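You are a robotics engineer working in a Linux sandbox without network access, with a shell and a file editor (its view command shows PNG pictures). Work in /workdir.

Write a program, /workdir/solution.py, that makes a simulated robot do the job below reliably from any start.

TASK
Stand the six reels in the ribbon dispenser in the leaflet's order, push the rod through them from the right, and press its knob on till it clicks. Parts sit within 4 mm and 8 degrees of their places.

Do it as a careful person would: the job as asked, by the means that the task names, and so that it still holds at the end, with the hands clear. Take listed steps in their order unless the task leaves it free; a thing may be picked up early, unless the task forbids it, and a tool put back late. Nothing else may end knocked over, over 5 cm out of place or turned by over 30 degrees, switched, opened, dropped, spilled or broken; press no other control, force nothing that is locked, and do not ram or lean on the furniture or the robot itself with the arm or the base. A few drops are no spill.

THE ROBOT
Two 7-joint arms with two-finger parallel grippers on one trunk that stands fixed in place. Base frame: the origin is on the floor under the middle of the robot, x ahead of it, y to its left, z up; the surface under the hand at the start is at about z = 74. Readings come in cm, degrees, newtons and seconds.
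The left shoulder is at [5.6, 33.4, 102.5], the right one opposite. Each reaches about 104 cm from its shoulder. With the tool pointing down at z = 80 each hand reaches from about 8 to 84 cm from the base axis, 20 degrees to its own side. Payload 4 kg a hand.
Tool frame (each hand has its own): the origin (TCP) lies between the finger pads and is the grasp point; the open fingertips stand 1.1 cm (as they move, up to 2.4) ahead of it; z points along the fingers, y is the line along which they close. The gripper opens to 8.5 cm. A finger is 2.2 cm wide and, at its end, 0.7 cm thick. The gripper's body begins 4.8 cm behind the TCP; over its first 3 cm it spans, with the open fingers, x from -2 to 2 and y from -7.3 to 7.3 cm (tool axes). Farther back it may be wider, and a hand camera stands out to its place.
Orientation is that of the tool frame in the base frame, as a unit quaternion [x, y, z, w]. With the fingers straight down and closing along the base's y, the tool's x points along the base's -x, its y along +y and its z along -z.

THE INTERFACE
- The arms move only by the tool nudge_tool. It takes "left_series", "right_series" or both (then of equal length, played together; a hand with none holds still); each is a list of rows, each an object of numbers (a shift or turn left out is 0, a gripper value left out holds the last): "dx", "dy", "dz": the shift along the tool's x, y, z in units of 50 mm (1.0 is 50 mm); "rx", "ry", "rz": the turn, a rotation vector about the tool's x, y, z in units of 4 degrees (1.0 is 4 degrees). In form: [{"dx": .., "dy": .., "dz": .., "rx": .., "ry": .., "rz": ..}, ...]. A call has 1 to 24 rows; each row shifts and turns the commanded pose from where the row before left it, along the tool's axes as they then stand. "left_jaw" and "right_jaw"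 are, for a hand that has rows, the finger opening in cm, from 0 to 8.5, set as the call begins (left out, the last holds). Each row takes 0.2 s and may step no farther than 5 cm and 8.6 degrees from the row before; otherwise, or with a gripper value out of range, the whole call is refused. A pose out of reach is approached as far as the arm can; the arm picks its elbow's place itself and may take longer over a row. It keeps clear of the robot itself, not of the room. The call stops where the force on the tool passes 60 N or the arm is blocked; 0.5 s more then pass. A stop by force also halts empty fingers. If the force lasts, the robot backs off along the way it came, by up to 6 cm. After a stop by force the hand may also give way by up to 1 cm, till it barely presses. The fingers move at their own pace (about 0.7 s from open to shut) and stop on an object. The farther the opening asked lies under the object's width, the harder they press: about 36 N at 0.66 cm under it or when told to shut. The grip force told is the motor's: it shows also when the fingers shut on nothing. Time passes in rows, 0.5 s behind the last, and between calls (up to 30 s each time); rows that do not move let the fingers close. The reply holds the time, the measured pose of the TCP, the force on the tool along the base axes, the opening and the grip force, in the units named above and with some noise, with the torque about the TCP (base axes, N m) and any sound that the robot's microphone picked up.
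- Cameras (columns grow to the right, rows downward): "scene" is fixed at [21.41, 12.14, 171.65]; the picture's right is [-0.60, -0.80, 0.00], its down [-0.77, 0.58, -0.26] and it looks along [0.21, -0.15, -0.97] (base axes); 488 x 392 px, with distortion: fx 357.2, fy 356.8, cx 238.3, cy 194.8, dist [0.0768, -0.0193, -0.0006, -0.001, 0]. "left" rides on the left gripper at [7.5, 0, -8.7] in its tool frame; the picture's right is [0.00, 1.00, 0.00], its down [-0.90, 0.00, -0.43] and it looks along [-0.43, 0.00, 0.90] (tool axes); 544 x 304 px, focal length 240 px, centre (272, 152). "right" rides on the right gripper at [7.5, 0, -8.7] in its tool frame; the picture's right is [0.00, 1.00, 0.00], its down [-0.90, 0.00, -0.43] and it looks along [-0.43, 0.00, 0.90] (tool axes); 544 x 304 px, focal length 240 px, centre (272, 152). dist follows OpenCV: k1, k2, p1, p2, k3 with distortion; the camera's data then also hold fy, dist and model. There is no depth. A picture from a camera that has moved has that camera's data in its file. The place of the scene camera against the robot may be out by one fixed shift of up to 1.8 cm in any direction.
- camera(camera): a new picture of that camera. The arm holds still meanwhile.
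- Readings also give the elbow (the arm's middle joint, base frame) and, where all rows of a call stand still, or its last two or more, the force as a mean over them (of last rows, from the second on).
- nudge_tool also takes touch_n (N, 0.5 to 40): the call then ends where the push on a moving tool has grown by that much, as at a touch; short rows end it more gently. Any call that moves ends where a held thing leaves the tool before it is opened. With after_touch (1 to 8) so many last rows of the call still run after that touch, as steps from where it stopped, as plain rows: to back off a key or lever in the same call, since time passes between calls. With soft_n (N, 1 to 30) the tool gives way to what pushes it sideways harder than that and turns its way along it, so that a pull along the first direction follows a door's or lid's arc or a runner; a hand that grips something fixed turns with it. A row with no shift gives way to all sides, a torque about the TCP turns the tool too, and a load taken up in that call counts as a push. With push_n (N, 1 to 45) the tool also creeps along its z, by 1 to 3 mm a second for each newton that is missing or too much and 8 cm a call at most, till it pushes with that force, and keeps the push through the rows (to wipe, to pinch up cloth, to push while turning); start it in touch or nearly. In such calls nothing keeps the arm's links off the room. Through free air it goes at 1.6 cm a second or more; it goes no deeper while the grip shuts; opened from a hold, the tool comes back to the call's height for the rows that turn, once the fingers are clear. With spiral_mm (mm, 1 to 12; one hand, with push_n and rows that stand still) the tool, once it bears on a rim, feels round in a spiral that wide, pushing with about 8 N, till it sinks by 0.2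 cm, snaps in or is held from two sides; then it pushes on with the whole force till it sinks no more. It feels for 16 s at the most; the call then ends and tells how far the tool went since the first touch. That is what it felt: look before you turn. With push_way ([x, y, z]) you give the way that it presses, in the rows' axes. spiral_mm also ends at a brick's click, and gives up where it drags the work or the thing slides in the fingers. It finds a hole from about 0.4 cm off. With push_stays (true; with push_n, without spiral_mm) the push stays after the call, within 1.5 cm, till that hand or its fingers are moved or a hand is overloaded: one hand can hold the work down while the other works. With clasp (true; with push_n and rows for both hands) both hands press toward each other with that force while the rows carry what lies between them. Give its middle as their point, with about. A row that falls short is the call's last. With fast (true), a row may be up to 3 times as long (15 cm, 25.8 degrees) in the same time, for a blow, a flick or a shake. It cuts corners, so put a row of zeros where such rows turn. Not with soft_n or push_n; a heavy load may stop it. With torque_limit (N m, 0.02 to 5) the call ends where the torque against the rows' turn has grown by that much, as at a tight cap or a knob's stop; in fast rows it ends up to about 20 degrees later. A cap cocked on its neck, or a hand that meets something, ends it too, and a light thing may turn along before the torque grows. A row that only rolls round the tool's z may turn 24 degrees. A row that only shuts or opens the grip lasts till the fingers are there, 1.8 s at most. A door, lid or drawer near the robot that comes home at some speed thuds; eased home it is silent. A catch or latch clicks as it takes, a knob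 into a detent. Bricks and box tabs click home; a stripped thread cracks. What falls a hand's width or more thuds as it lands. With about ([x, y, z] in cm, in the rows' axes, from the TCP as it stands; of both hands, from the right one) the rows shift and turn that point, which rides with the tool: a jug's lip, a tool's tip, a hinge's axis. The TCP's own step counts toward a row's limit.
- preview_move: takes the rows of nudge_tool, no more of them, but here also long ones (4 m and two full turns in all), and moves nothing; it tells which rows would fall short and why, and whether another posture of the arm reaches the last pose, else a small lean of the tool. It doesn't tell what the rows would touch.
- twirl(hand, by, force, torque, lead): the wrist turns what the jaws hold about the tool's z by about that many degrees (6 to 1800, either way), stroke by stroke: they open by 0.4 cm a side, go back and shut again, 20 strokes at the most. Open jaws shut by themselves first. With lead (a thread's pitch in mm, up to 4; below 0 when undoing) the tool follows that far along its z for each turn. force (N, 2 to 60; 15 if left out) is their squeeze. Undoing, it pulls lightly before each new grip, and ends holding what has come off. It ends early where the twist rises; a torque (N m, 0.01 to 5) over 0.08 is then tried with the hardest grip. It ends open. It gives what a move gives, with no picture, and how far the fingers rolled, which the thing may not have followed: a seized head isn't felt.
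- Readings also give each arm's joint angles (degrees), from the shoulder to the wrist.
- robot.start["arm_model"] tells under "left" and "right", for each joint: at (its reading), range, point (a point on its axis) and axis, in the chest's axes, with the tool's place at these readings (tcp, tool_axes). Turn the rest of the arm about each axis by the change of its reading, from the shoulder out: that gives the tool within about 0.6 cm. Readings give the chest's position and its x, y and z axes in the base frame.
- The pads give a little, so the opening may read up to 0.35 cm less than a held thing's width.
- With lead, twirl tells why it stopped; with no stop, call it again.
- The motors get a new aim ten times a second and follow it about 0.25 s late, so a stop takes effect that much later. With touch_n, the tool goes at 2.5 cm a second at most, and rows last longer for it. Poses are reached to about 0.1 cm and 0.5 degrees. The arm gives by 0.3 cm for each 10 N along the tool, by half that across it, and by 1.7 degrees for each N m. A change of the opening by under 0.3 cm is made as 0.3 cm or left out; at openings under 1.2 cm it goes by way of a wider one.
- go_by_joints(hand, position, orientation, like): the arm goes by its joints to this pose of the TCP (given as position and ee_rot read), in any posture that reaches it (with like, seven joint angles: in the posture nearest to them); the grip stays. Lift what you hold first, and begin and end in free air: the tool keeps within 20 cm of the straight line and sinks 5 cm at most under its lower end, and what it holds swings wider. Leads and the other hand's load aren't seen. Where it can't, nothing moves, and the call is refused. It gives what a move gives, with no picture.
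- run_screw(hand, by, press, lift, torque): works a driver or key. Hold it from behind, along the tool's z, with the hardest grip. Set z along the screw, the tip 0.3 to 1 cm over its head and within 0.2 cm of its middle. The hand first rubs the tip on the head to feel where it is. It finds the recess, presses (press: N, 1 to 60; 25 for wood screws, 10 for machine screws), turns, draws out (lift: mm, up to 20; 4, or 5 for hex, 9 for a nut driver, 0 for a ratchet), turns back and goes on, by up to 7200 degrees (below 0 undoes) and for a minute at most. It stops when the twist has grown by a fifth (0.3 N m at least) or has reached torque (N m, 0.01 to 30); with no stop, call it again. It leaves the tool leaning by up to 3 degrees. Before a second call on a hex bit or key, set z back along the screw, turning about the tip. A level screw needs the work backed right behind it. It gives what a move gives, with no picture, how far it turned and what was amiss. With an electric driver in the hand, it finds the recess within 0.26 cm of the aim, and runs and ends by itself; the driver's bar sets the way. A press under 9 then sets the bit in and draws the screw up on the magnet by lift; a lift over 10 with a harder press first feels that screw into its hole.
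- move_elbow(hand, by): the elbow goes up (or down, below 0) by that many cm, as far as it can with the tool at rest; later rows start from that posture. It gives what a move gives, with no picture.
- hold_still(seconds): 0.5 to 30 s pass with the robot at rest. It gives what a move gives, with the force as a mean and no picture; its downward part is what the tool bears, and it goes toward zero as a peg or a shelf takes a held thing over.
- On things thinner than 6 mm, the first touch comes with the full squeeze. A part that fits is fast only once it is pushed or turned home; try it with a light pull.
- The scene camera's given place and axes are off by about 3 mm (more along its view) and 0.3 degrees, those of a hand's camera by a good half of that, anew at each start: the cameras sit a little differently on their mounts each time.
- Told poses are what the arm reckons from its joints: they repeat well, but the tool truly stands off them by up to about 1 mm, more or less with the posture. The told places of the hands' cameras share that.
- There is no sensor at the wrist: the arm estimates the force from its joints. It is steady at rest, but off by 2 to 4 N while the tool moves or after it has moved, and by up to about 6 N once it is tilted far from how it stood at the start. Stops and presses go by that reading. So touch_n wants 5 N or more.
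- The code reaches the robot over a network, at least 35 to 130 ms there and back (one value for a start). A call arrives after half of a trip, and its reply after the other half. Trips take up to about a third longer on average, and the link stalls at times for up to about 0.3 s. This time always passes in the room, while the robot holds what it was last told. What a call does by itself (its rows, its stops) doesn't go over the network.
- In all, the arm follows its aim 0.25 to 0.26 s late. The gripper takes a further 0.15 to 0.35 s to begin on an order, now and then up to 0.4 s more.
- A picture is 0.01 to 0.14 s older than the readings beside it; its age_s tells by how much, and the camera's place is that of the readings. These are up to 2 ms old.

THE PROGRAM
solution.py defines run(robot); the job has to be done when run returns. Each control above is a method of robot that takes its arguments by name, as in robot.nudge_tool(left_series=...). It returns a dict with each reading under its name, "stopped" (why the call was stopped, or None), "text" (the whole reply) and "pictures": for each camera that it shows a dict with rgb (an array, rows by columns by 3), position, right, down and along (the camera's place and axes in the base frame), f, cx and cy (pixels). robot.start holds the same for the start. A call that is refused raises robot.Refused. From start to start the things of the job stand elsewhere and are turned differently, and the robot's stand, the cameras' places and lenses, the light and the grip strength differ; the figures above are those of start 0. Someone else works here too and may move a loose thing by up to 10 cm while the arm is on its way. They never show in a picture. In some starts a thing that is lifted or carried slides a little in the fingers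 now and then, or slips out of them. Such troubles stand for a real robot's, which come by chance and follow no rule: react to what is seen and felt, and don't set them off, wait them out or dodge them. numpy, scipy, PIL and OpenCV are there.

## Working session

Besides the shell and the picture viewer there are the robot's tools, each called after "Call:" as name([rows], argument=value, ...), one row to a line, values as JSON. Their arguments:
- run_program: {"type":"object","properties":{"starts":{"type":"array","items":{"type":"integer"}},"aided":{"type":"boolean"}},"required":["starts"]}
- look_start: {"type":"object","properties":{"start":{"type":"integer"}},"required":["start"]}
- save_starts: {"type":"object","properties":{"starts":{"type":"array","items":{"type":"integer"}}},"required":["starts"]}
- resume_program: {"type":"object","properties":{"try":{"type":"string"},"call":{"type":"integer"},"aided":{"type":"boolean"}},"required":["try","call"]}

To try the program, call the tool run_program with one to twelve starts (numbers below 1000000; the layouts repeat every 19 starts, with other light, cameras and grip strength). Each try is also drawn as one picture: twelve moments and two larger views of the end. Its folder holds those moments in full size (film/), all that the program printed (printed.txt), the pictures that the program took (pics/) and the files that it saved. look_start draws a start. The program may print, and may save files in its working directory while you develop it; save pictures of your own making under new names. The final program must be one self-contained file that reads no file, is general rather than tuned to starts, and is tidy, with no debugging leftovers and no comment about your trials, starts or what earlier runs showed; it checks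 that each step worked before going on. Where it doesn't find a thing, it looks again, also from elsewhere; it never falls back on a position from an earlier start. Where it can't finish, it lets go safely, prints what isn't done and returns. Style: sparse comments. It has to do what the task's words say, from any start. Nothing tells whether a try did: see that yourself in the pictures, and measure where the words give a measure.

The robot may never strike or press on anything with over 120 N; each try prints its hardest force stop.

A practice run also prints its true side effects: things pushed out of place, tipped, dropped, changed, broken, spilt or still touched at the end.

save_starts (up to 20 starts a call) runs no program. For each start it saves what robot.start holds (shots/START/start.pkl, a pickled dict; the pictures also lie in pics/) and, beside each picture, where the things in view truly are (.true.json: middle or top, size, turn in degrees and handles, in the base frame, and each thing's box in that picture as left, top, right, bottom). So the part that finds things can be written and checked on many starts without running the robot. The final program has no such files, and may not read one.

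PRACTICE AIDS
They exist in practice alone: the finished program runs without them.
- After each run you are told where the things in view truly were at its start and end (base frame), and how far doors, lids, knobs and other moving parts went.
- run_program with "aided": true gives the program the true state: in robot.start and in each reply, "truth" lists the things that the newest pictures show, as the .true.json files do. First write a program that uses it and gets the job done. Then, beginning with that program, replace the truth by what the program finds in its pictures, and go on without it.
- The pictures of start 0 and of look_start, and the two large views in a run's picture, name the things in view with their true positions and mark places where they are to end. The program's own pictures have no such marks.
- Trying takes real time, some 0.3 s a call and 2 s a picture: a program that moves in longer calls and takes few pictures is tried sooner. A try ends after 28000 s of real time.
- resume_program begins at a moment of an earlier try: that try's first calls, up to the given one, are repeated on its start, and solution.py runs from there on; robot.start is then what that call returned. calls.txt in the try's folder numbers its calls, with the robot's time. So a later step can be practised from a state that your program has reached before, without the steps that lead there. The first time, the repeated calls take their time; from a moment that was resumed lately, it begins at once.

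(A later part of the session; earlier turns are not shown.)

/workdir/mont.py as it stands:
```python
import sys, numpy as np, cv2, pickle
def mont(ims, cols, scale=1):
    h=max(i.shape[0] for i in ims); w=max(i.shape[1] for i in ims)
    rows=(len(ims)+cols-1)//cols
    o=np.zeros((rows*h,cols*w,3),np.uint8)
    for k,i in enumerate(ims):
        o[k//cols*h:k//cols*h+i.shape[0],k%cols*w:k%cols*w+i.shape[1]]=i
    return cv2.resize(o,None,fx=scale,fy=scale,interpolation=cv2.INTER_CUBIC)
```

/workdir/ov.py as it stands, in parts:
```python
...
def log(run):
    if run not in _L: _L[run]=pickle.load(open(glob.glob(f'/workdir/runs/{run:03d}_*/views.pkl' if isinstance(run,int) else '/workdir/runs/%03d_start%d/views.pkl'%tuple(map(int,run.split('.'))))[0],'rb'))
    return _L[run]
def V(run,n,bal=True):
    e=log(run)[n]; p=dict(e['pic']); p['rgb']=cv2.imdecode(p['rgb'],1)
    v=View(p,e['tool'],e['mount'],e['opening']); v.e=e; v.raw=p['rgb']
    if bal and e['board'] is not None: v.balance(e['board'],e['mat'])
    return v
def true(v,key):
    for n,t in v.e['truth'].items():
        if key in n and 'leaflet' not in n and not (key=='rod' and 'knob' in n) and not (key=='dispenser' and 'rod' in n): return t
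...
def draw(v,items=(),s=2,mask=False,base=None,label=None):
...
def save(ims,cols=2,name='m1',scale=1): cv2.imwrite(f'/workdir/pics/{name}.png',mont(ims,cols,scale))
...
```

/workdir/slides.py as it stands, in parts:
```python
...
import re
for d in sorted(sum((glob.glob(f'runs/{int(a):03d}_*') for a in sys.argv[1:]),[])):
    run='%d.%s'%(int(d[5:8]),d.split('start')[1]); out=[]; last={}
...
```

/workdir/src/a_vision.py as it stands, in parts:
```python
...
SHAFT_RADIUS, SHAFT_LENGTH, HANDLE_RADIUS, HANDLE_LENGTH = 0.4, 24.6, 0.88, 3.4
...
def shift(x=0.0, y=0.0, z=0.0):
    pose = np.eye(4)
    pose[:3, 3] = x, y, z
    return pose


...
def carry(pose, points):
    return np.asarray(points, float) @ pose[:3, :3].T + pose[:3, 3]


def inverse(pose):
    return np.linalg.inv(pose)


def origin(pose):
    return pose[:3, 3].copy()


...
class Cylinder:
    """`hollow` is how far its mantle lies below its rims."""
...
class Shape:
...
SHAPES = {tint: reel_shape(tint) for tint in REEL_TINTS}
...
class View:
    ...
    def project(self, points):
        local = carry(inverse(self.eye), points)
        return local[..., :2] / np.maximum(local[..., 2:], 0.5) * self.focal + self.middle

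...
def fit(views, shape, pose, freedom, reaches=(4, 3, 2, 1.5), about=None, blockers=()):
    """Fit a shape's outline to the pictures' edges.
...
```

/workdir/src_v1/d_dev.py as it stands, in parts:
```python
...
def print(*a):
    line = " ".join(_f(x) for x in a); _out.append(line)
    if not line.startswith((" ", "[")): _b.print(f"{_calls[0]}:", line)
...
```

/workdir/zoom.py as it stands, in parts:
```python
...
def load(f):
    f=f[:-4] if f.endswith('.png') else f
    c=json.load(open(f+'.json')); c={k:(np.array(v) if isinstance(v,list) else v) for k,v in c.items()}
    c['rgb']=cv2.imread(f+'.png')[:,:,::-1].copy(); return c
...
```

View /workdir/pics/m1.png

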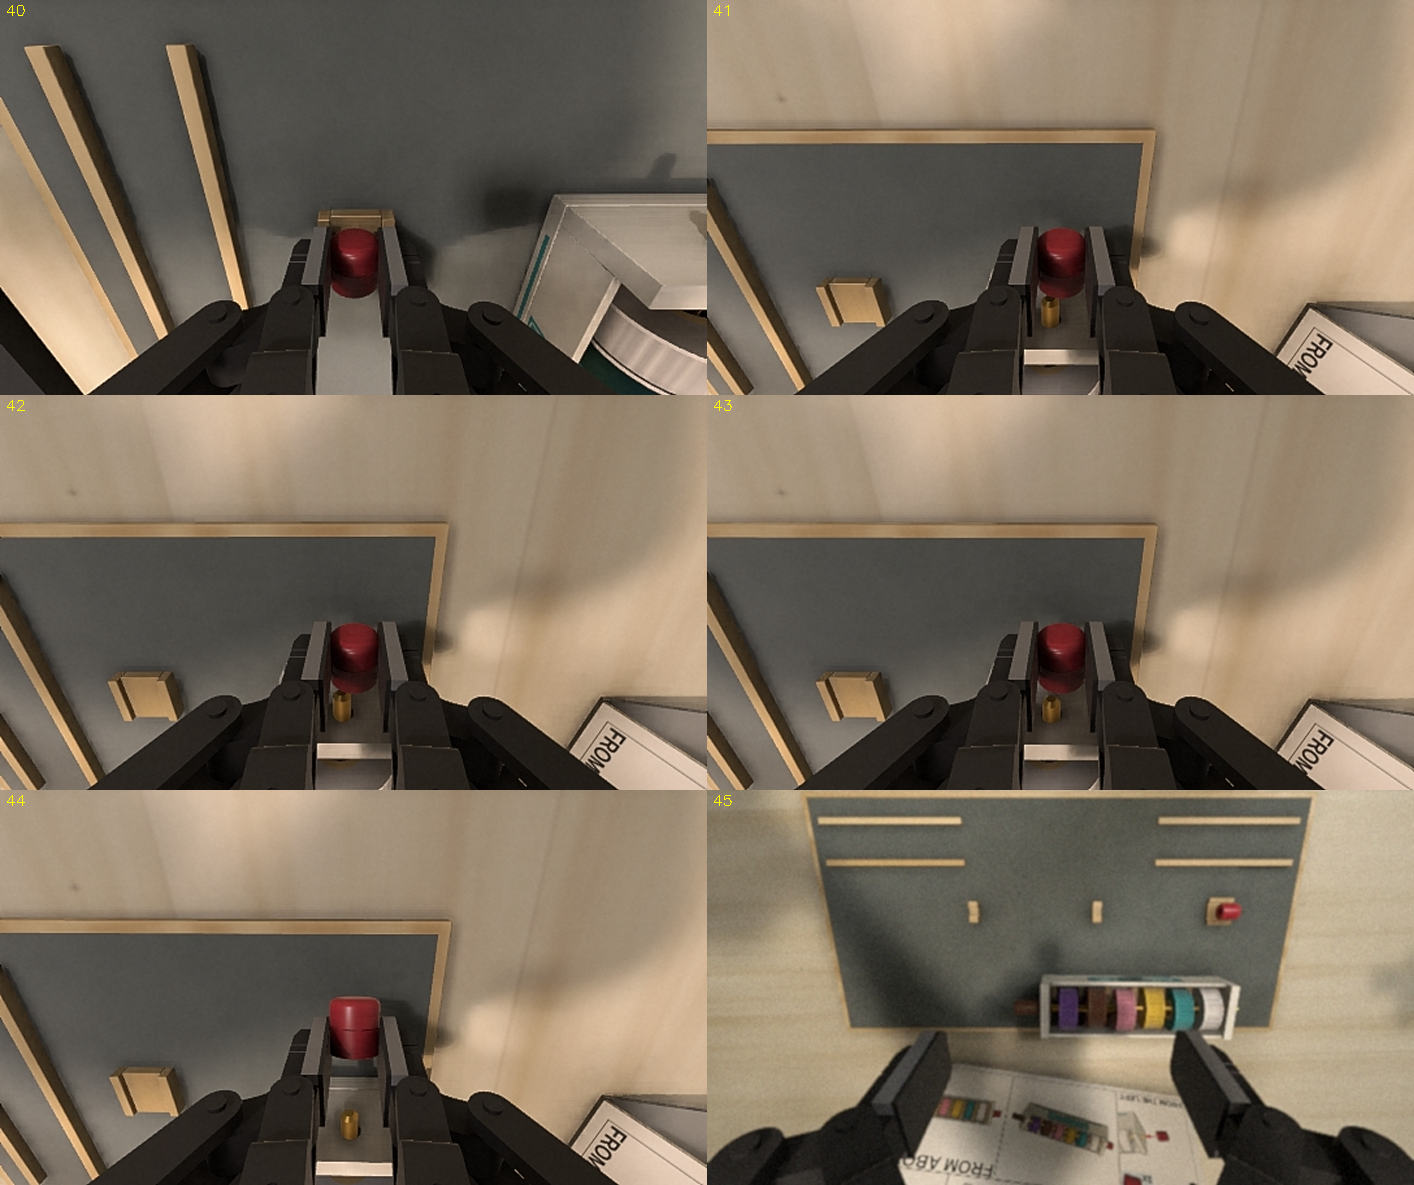

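```bash
cd /workdir && grep -h "knob on" runs/01[478]_*/log.txt | cut -c1-80 | tr '\n' ';'; cat > t14.py <<'E'
from ov import *
TIP=Shape([Cylinder(SHAFT_RADIUS,-1.0,0,"brass",bevel=.15,rims=(1,),spacing=.1)])
ims=[]
for run in ['18.%d'%k for k in (1,5,9,15,16,17,18,19,20,21,22,23)]+['17.%d'%k for k in (7,8,10,11,12,13,14)]:
    ns=[n for n,e in enumerate(log(run)) if e['held'].get('left',[0])[0]=='knob']
    v=V(run,ns[1]); h=v.e['held']['left'][1]; D=v.e['dispenser']; rod=v.e['held']['right'][1]
    y=carry(inverse(D),origin(rod))[1]
    tip=D@shift(0,y,-.05)
    cands=[fit([v],TIP,tip@shift(x,yy),[.4,.4,.01,0,0,0],(5,4,3,2),blockers=[(SHAPES['knob'],h)]) for x in (0,-.35,.35) for yy in (0,-.3)]
    p,s=max(cands,key=lambda c:c[1])
    t=true(v,'rod'); a=np.radians(t['yaw']+180); tt=np.array(t['centre'])+14*np.array([-np.sin(a),np.cos(a),0])
    print(run,origin(inverse(tip)@p),round(s,2),'held',origin(inverse(tip)@rod),'true',carry(inverse(tip),tt),'knob true',carry(inverse(h),true(v,'knob')['centre']))
    ims.append(draw(v,[(TIP,p,[(SHAPES['knob'],h)])],s=4)[4*200:4*290,4*237:4*307])
save(ims,7,scale=.7)
E
python3 t14.py
```

```text
   knob on 0 0 True [-0.01 13.15 -0.03] (-1.10, 0.30, 1.20);   knob on 0 0 True [-0.03 13.06 -0.02] (0.10, 0.30, 2.40);   knob on 0 0 True [ 0.04 13.11  0.06] (-0.10, -0.20, 0.30);   knob on 0 0 True [ 0.06 13.19 -0.08] (-0.80, 4.70, -0.30);   knob on 0 0 True [-0.03 13.12 -0.  ] (0.00, -0.70, 0.20);   knob on 0 0 True [-0.12 13.07  0.01] (0.70, -0.30, 1.50);   knob on 0 0 True [ 0.03 13.07 -0.02] (0.50, 0.60, 0.20);   knob on 0 0 True [-0.07 13.16  0.02] (2.50, 1.60, 1.00);   knob on 0 0 True [-0.   13.15 -0.  ] (-2.50, 0.80, 0.20);   knob on 0 0 True [ 0.01 13.06  0.07] (0.00, -1.00, 0.00);   knob on 0 0 True [-0.04 13.1   0.1 ] (1.40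, 3.20, 1.70);   knob on 0 0 True [-0.06 13.11  0.03] (-0.70, 0.50, -1.10);   knob on 0 0 True [ 0.04 13.05  0.02] (-2.00, 0.00, -1.30);   knob on 0 0 True [ 0.01 13.16  0.1 ] (0.80, -0.30, 2.40);   knob on 0 0 True [-0.06 13.07  0.04] (-1.60, -0.20, 0.90);   knob on 0 0 True [-0.01 13.07 -0.02] (0.40, 0.60, 0.10);   knob on 0 0 True [-0.   13.12  0.07] (1.20, -2.50, -1.80);   knob on 0 0 True [ 0.   13.56 -0.06] (-1.60, 5.40, 0.20);   knob on 0 0.15 False [-0.   13.68  0.15] (-3.00, 1.00, 0.90);   knob on 0 -0.15 False [ 0.03 13.34 -0.14] (-2.80, 1.10, 1.10);   knob on 0 0 True [ 0.03 13.34  0.04] (-1.00, 3.90, 1.70);18.1 [-0.02 -0.47  0.  ] 0.71 held [ 0.03  0.   -0.  ] true [ 0.07 -0.12 -0.02] knob true [ 0.01  0.03 -0.02]
18.5 [-0.44 -0.39  0.  ] 0.85 held [-0.45  0.    0.09] true [-0.41  0.06  0.04] knob true [-0.02  0.16  0.03]
18.9 [-0.02 -0.6   0.  ] 0.65 held [-0.05  0.    0.13] true [-0.47 -0.07  0.16] knob true [ 0.05  0.1  -0.06]
18.15 [-0.13 -0.42  0.  ] 0.91 held [-0.3  -0.    0.22] true [-0.07 -0.14  0.14] knob true [ 0.04  0.1  -0.05]
18.16 [ 0.06 -0.21  0.  ] 0.91 held [0.12 0.   0.25] true [0.5  0.07 0.08] knob true [ 0.13  0.21 -0.1 ]
18.17 [-0.12 -0.5   0.  ] 0.85 held [-0.17  0.    0.13] true [-0.4  -0.05  0.15] knob true [ 0.02  0.07 -0.13]
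18.18 [-0.02 -0.51  0.  ] 0.82 held [-0.07  0.    0.19] true [-0.05 -0.05  0.09] knob true [-0.    0.06 -0.07]
18.19 [-0.07 -0.37  0.  ] 0.88 held [ 0.02 -0.    0.18] true [-0.02 -0.09  0.07] knob true [0.02 0.06 0.04]
18.20 [-0.07 -0.35  0.  ] 0.91 held [-0.15  0.    0.23] true [ 0.08 -0.03  0.09] knob true [-0.    0.2  -0.15]
18.21 [-0.06 -0.34  0.  ] 0.88 held [-0.15 -0.    0.21] true [ 0.6  -0.08  0.19] knob true [-0.01 -0.03 -0.03]
18.22 [-0.05 -0.3   0.  ] 0.79 held [0.03 0.   0.04] true [0.17 0.06 0.1 ] knob true [ 0.01  0.09 -0.03]
18.23 [ 0.01 -0.28  0.  ] 0.91 held [-0.06 -0.    0.15] true [ 0.42 -0.06  0.17] knob true [-0.08  0.03 -0.03]
17.7 [-0.09 -0.06  0.  ] 0.91 held [-0.08  0.    0.06] true [0.03 0.19 0.09] knob true [-0.    0.05 -0.03]
17.8 [ 0.04 -0.27  0.  ] 0.91 held [0.01 0.   0.1 ] true [-0.06 -0.09  0.03] knob true [ 0.   -0.02 -0.  ]
17.10 [ 0.04 -0.43  0.  ] 0.91 held [ 0.15  0.   -0.08] true [-0.09 -0.16  0.08] knob true [ 0.07  0.04 -0.03]
17.11 [-0.02 -0.24  0.  ] 0.91 held [ 0.   -0.    0.02] true [-0.02  0.02  0.06] knob true [-0.01  0.03  0.11]
17.12 [-0.05 -0.34  0.  ] 0.91 held [0.05 0.   0.09] true [-0.24  0.01  0.14] knob true [0.05 0.02 0.02]
17.13 [ 0.1  -0.11  0.  ] 0.91 held [0.09 0.   0.29] true [0.68 0.07 0.2 ] knob true [ 0.02 -0.2   0.09]
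17.14 [-0.07 -0.21  0.  ] 0.91 held [-0.07 -0.    0.05] true [-0.   -0.13  0.08] knob true [-0.06  0.01 -0.03]
```

View /workdir/pics/m1.png

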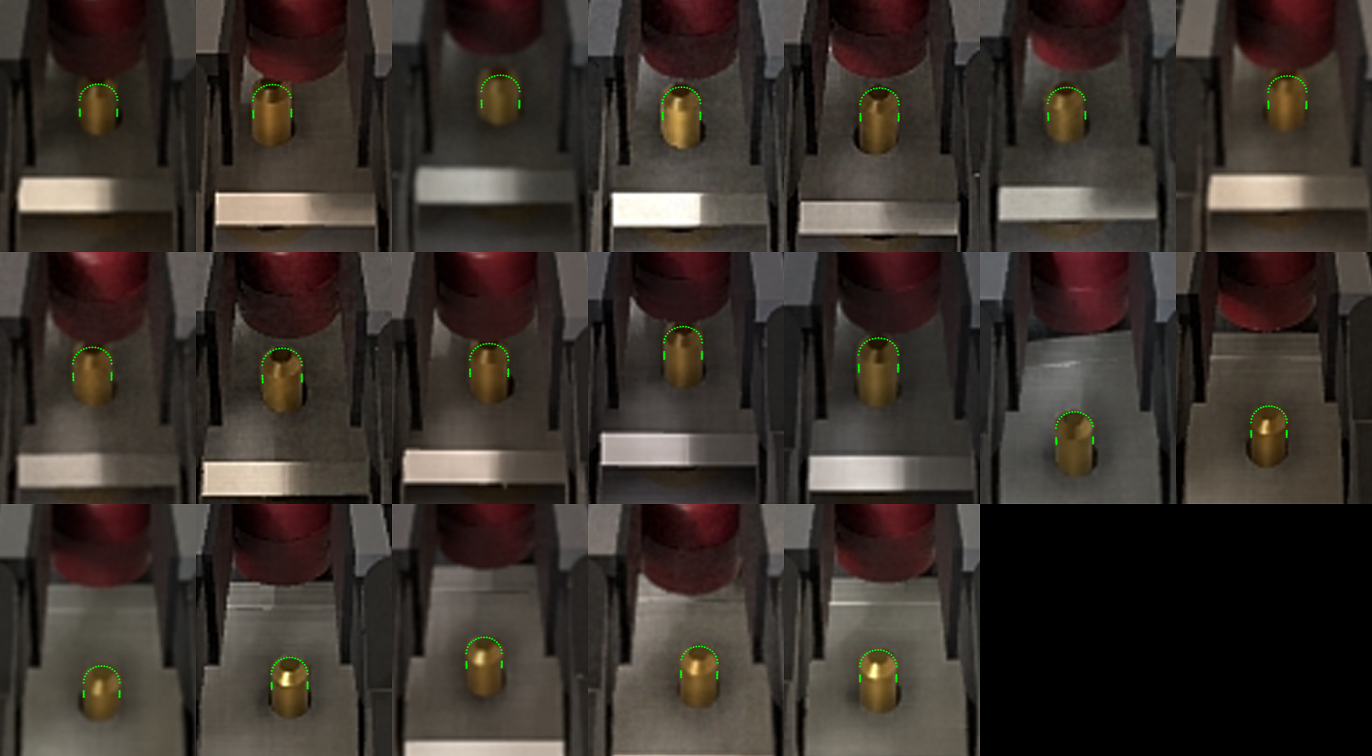

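```bash
cd /workdir && cat > moves.py <<'E'
from ov import *
for d in sorted(sum((glob.glob(f'runs/{int(a):03d}_*') for a in sys.argv[1:]),[])):
    run='%d.%s'%(int(d[5:8]),d.split('start')[1]); out=[]; last={}
    L=log(run); txt=open(d+'/log.txt').read().splitlines()
    takes=[(int(l[1:l.index(']')]),l.split()[3]) for l in txt if l.startswith('[') and l.split()[1]=='take']
    for n,e in enumerate(L):
        for name,t in e['truth'].items():
            c=np.array(t['centre']); key='knob' if 'knob' in name else 'rod' if 'rod' in name else 'dispenser' if 'ribbon' in name else name.split()[0]
            if name in last and np.linalg.norm(c-last[name][0])>0.8 and not any(k==key and 0<=e['call']-cl<(30 if key!='rod' else 200) for cl,k in takes) and not any(k=='dispenser' and cl<e['call'] and key=='dispenser' and e['call']-cl<30 for cl,k in takes):
                out.append(f"v{n} c{e['call']} {key} {last[name][0]}->{c} {t['yaw']} {t['tilt']}")
            last[name]=c,e['call']
    if out: print(run,'; '.join(out))
E
python3 moves.py 14 17 18; grep -c "" runs/018_start20/log.txt; grep "^\[" runs/018_start20/log.txt | tr '\n' ' '; echo; grep "^\[" runs/018_start21/log.txt | tr '\n' ' '; grep -h "rod to disp\|fed" runs/018_start20/log.txt
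```

```text
104
[5] read_leaflet [7] search_dispenser right [9] straighten [11] take right dispenser [22] stand_reel 0 [24] take right white [35] stand_reel 1 [37] take right teal [48] stand_reel 2 [50] take right yellow [61] stand_reel 3 [63] take right pink [74] stand_reel 4 [76] take right brown [87] stand_reel 5 [89] take right purple [100] thread_rod [100] take_rod [105] take right rod [190] press_knob [190] take_knob [196] take left knob 
[5] read_leaflet [7] search_dispenser right [9] straighten [11] take right dispenser [22] stand_reel 0 [24] take right white [35] stand_reel 1 [37] take right teal [48] stand_reel 2 [51] take right yellow [62] stand_reel 3 [64] take right pink [75] stand_reel 4 [77] take right brown [88] stand_reel 5 [90] take right purple [101] thread_rod [101] take_rod [106] take right rod [179] press_knob [179] take_knob [185] take left knob    rod to dispenser [ -0.03 -14.2    0.22] -0.29 -0.30 0.96 change [-0.14 -0.05  0.13]
   rod to dispenser [  0.09 -12.38  -0.06] 0.10 0.23 0.93 change [ 0.12  0.07 -0.07]
   fed -10.70 True 0.13 [ -0.13 -10.73   0.01] 0.19 -0.10
   fed -4 True 0.11 [-0.16 -4.08 -0.06] 0.17 -0.01
   fed 3 True 0.00 [-0.16  3.12 -0.07] 0.15 -0.09
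   fed 10.20 True 0.00 [-0.17 10.33  0.06] 0.16 0.15
   fed 11.90 True 0.68 [-0.14 10.81 -0.18] 0.13 -0.34
   rod to dispenser [ -0.09 -12.13   0.04] 0.28 0.34 0.91 change [0.02 0.08 0.08]
   fed -10.70 True 0.04 [ -0.02 -10.74   0.02] -0.51 -0.06
   fed -4 True 0.04 [-0.06 -4.08 -0.07] -0.20 -0.14
   fed 3 True 0.08 [-0.11  3.1   0.09] 0.18 0.18
   fed 10.20 True 0.01 [-0.14 10.24  0.16] 0.19 0.18
   fed 11.90 True 0.01 [-0.13 11.9   0.13] 0.23 0.18Traceback (most recent call last):
  File "/workdir/moves.py", line 4, in <module>
    L=log(run); txt=open(d+'/log.txt').read().splitlines()
                    ~~~~^^^^^^^^^^^^^^
FileNotFoundError: [Errno 2] No such file or directory: 'runs/014_start1/log.txt'
```

```bash
cd /workdir && python3 moves.py 17 18; grep -h "side effects" -r runs/01[48]_*/ 2>/dev/null | head -3; ls runs/018_start20; head -c 600 runs/018_start20/calls.txt
```

```text
18.23 v29 c113 organza [ 91.4 -77.5  81.5]->[ 92.9 -69.5  81.5] 90.0 0
18.5 v44 c215 dispenser [48.9  5.7 77.3]->[49.1  4.4 77.3] -92.0 0; v44 c215 white [49.1 14.2 78.5]->[49.3 12.9 78.5] 178.0 90; v44 c215 teal [49.  10.9 78.5]->[49.4  9.6 78.5] -2.0 90; v44 c215 yellow [48.8  7.4 78.4]->[49.   6.2 78.4] 178.0 90; v44 c215 pink [49.   4.  78.5]->[49.2  2.8 78.4] -2.0 90; v44 c215 brown [48.7  0.6 78.5]->[48.7 -0.6 78.5] 178.0 90; v44 c215 purple [48.8 -2.7 78.5]->[48.8 -4.  78.5] -2.0 90; v44 c215 knob [49.8 20.6 78.5]->[49.9 21.8 78.3] 123.0 112; v45 c229 knob [49.9 21.8 78.3]->[37.7 16.  76.2] 159.0 93
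calls.txt
film
film.png
log.txt
pics
printed.txt
solution.py
views.pkl
1 4.0 s go_by_joints
2 7.6 s go_by_joints
3 9.9 s nudge_tool
4 13.9 s nudge_tool
5 14.0 s camera
6 16.7 s nudge_tool
7 16.8 s camera
8 19.2 s nudge_tool
9 19.3 s camera
10 23.9 s nudge_tool
11 23.9 s camera
12 29.4 s nudge_tool
13 33.5 s nudge_tool
14 36.1 s nudge_tool
15 37.8 s nudge_tool
16 43.2 s nudge_tool
17 46.4 s nudge_tool
18 49.2 s nudge_tool
19 50.4 s nudge_tool
20 51.9 s nudge_tool
21 56.1 s nudge_tool
22 56.2 s camera
23 58.8 s nudge_tool
24 58.9 s camera
25 60.7 s nudge_tool
26 63.3 s nudge_tool
27 65.0 s nudge_tool
28 68.1 s nudge_tool
29 68.2 s camera
30 69.4 s nudge_tool
31 72.
```

```bash
cd /workdir && python3 - <<'E'
from ov import *
for n,e in enumerate(log('18.23')):
    if n in (2,4,28,29,30,40): print(n,[(k,t['centre']) for k,t in e['truth'].items() if 'organza' in k or 'tray' in k or 'roll' in k])
import json,glob
names=set()
for f in glob.glob('shots/*/pics/*.true.json'):
    j=json.load(open(f)); j=j if isinstance(j,list) else j.get('things',j)
    ns=[t['name'] for t in j]
    names|=set(ns)
    if len(ns)!=len(set(ns)): print(f,[ (t['name'],t['centre']) for t in j if ns.count(t['name'])>1][:4])
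print(names)
E
```

```text
2 []
4 []
28 [('organza roll', [91.4, -77.5, 81.5])]
29 [('organza roll', [92.9, -69.5, 81.5])]
30 [('organza roll', [92.9, -69.5, 81.5])]
40 [('organza roll', [92.9, -69.5, 81.5])]
{'teal tulle reel', 'white tulle reel', 'brown velvet reel', 'yellow satin reel', 'dispenser leaflet', 'dispenser rod', 'reel project board', 'ribbon dispenser', 'rod knob', 'pink lace reel', 'purple satin reel'}
```

```bash
cd /workdir && cat > t15.py <<'E'
from ov import *
ims=[]
for run in ['18.1','18.9','18.16','18.18','18.22','17.12']:
    n=[n for n,e in enumerate(log(run)) if e['held'].get('left',[0])[0]=='knob'][0]
    for k in (3,2,1):
        v=V(run,n-k); c=v.project(np.array(true(v,'knob')['centre'])).astype(int)
        im=draw(v,s=4); ims.append(im[4*(c[1]-28):4*(c[1]+28),4*(c[0]-28):4*(c[0]+28)])
save(ims,6)
E
python3 t15.py
```

```text
(no output)
```

View /workdir/pics/m1.png

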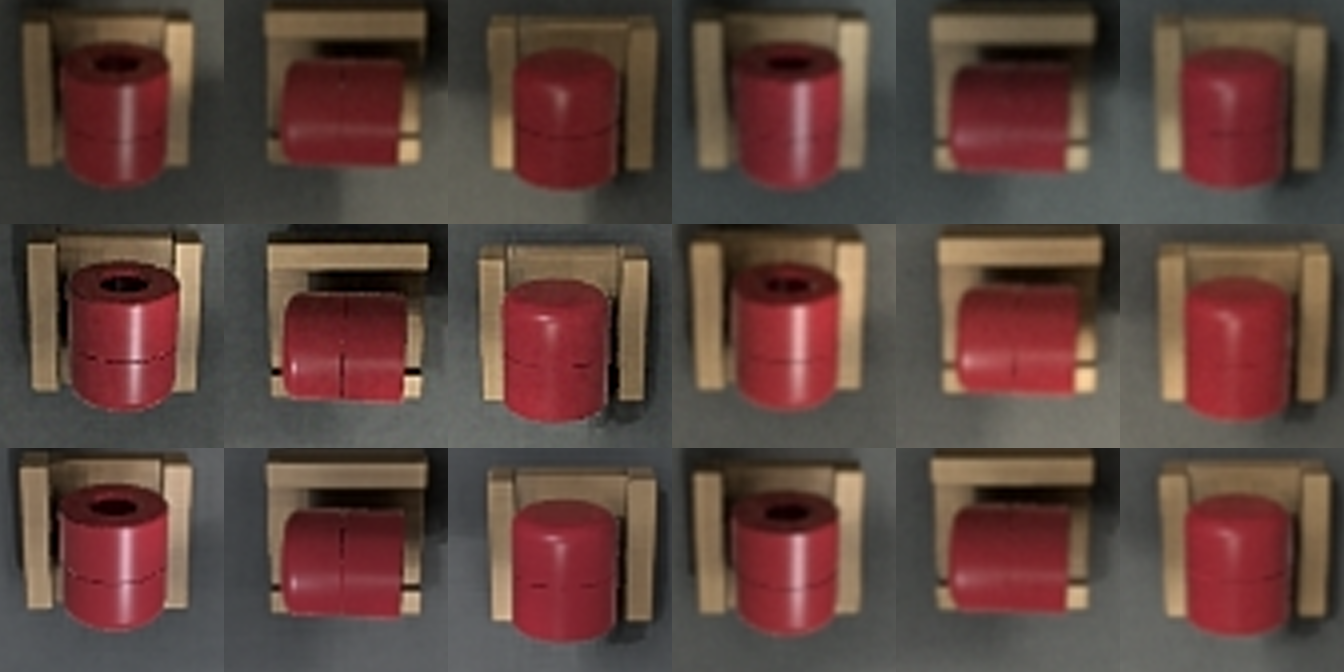

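```bash
cd /workdir && grep -l "left the tool" runs/*/printed.txt runs/*/log.txt 2>/dev/null; for f in $(grep -l "left the tool" runs/*/printed.txt runs/*/log.txt 2>/dev/null | head -1); do grep -B4 -A6 "left the tool" $f | cut -c1-330; sed -n 10,18p $(dirname $f)/calls.txt; done
```

```text
runs/014_start2/printed.txt
   spot v4 rod [42.77 -2.68 75.61] yaw -1.1 rise 0.0 TRUE [42.4, -16.7, 76.6] 179.0 90
[7] straighten
   follow_dispenser (v5) ([ 49.31 -11.3   78.47] yaw 179.8 rise 0.0, 0.82) TRUE [49.3, -11.3, 77.3] 90.0 0
[9] take right dispenser
      !14 ['stopped in row 6 (right hand): the held thing left the tool; the commanded pose is now the measured one']
Trouble: the right hand was stopped: stopped in row 6 (right hand): the held thing left the tool; the commanded pose is now the measured one
[14] let_go
      !18 ["stopped in row 2 (right hand): the force on the tool changed by as much as was asked; the commanded pose now lies on the row's line, as far along as the tool got"]
[21] search_dispenser right
   find_dispenser (v6) ([ 49.39 -11.3   78.47] yaw 179.8 rise 0.0, 0.85) TRUE [49.4, -11.3, 77.3] 90.0 0
   spot v6 white [ 34.19 -32.02  77.27] yaw -5.1 rise 0.0 TRUE [34.4, -32.0, 77.3] -1.0 90
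   spot v6 brown [ 34.52 -26.87  77.27] yaw -1.8 rise 0.0 TRUE [34.4, -26.8, 77.3] -1.0 90
10 20.8 s nudge_tool
11 25.0 s nudge_tool
12 27.6 s nudge_tool
13 29.5 s nudge_tool
14 31.2 s nudge_tool
15 32.4 s nudge_tool
16 34.6 s nudge_tool
17 35.8 s nudge_tool
18 36.9 s nudge_tool
```

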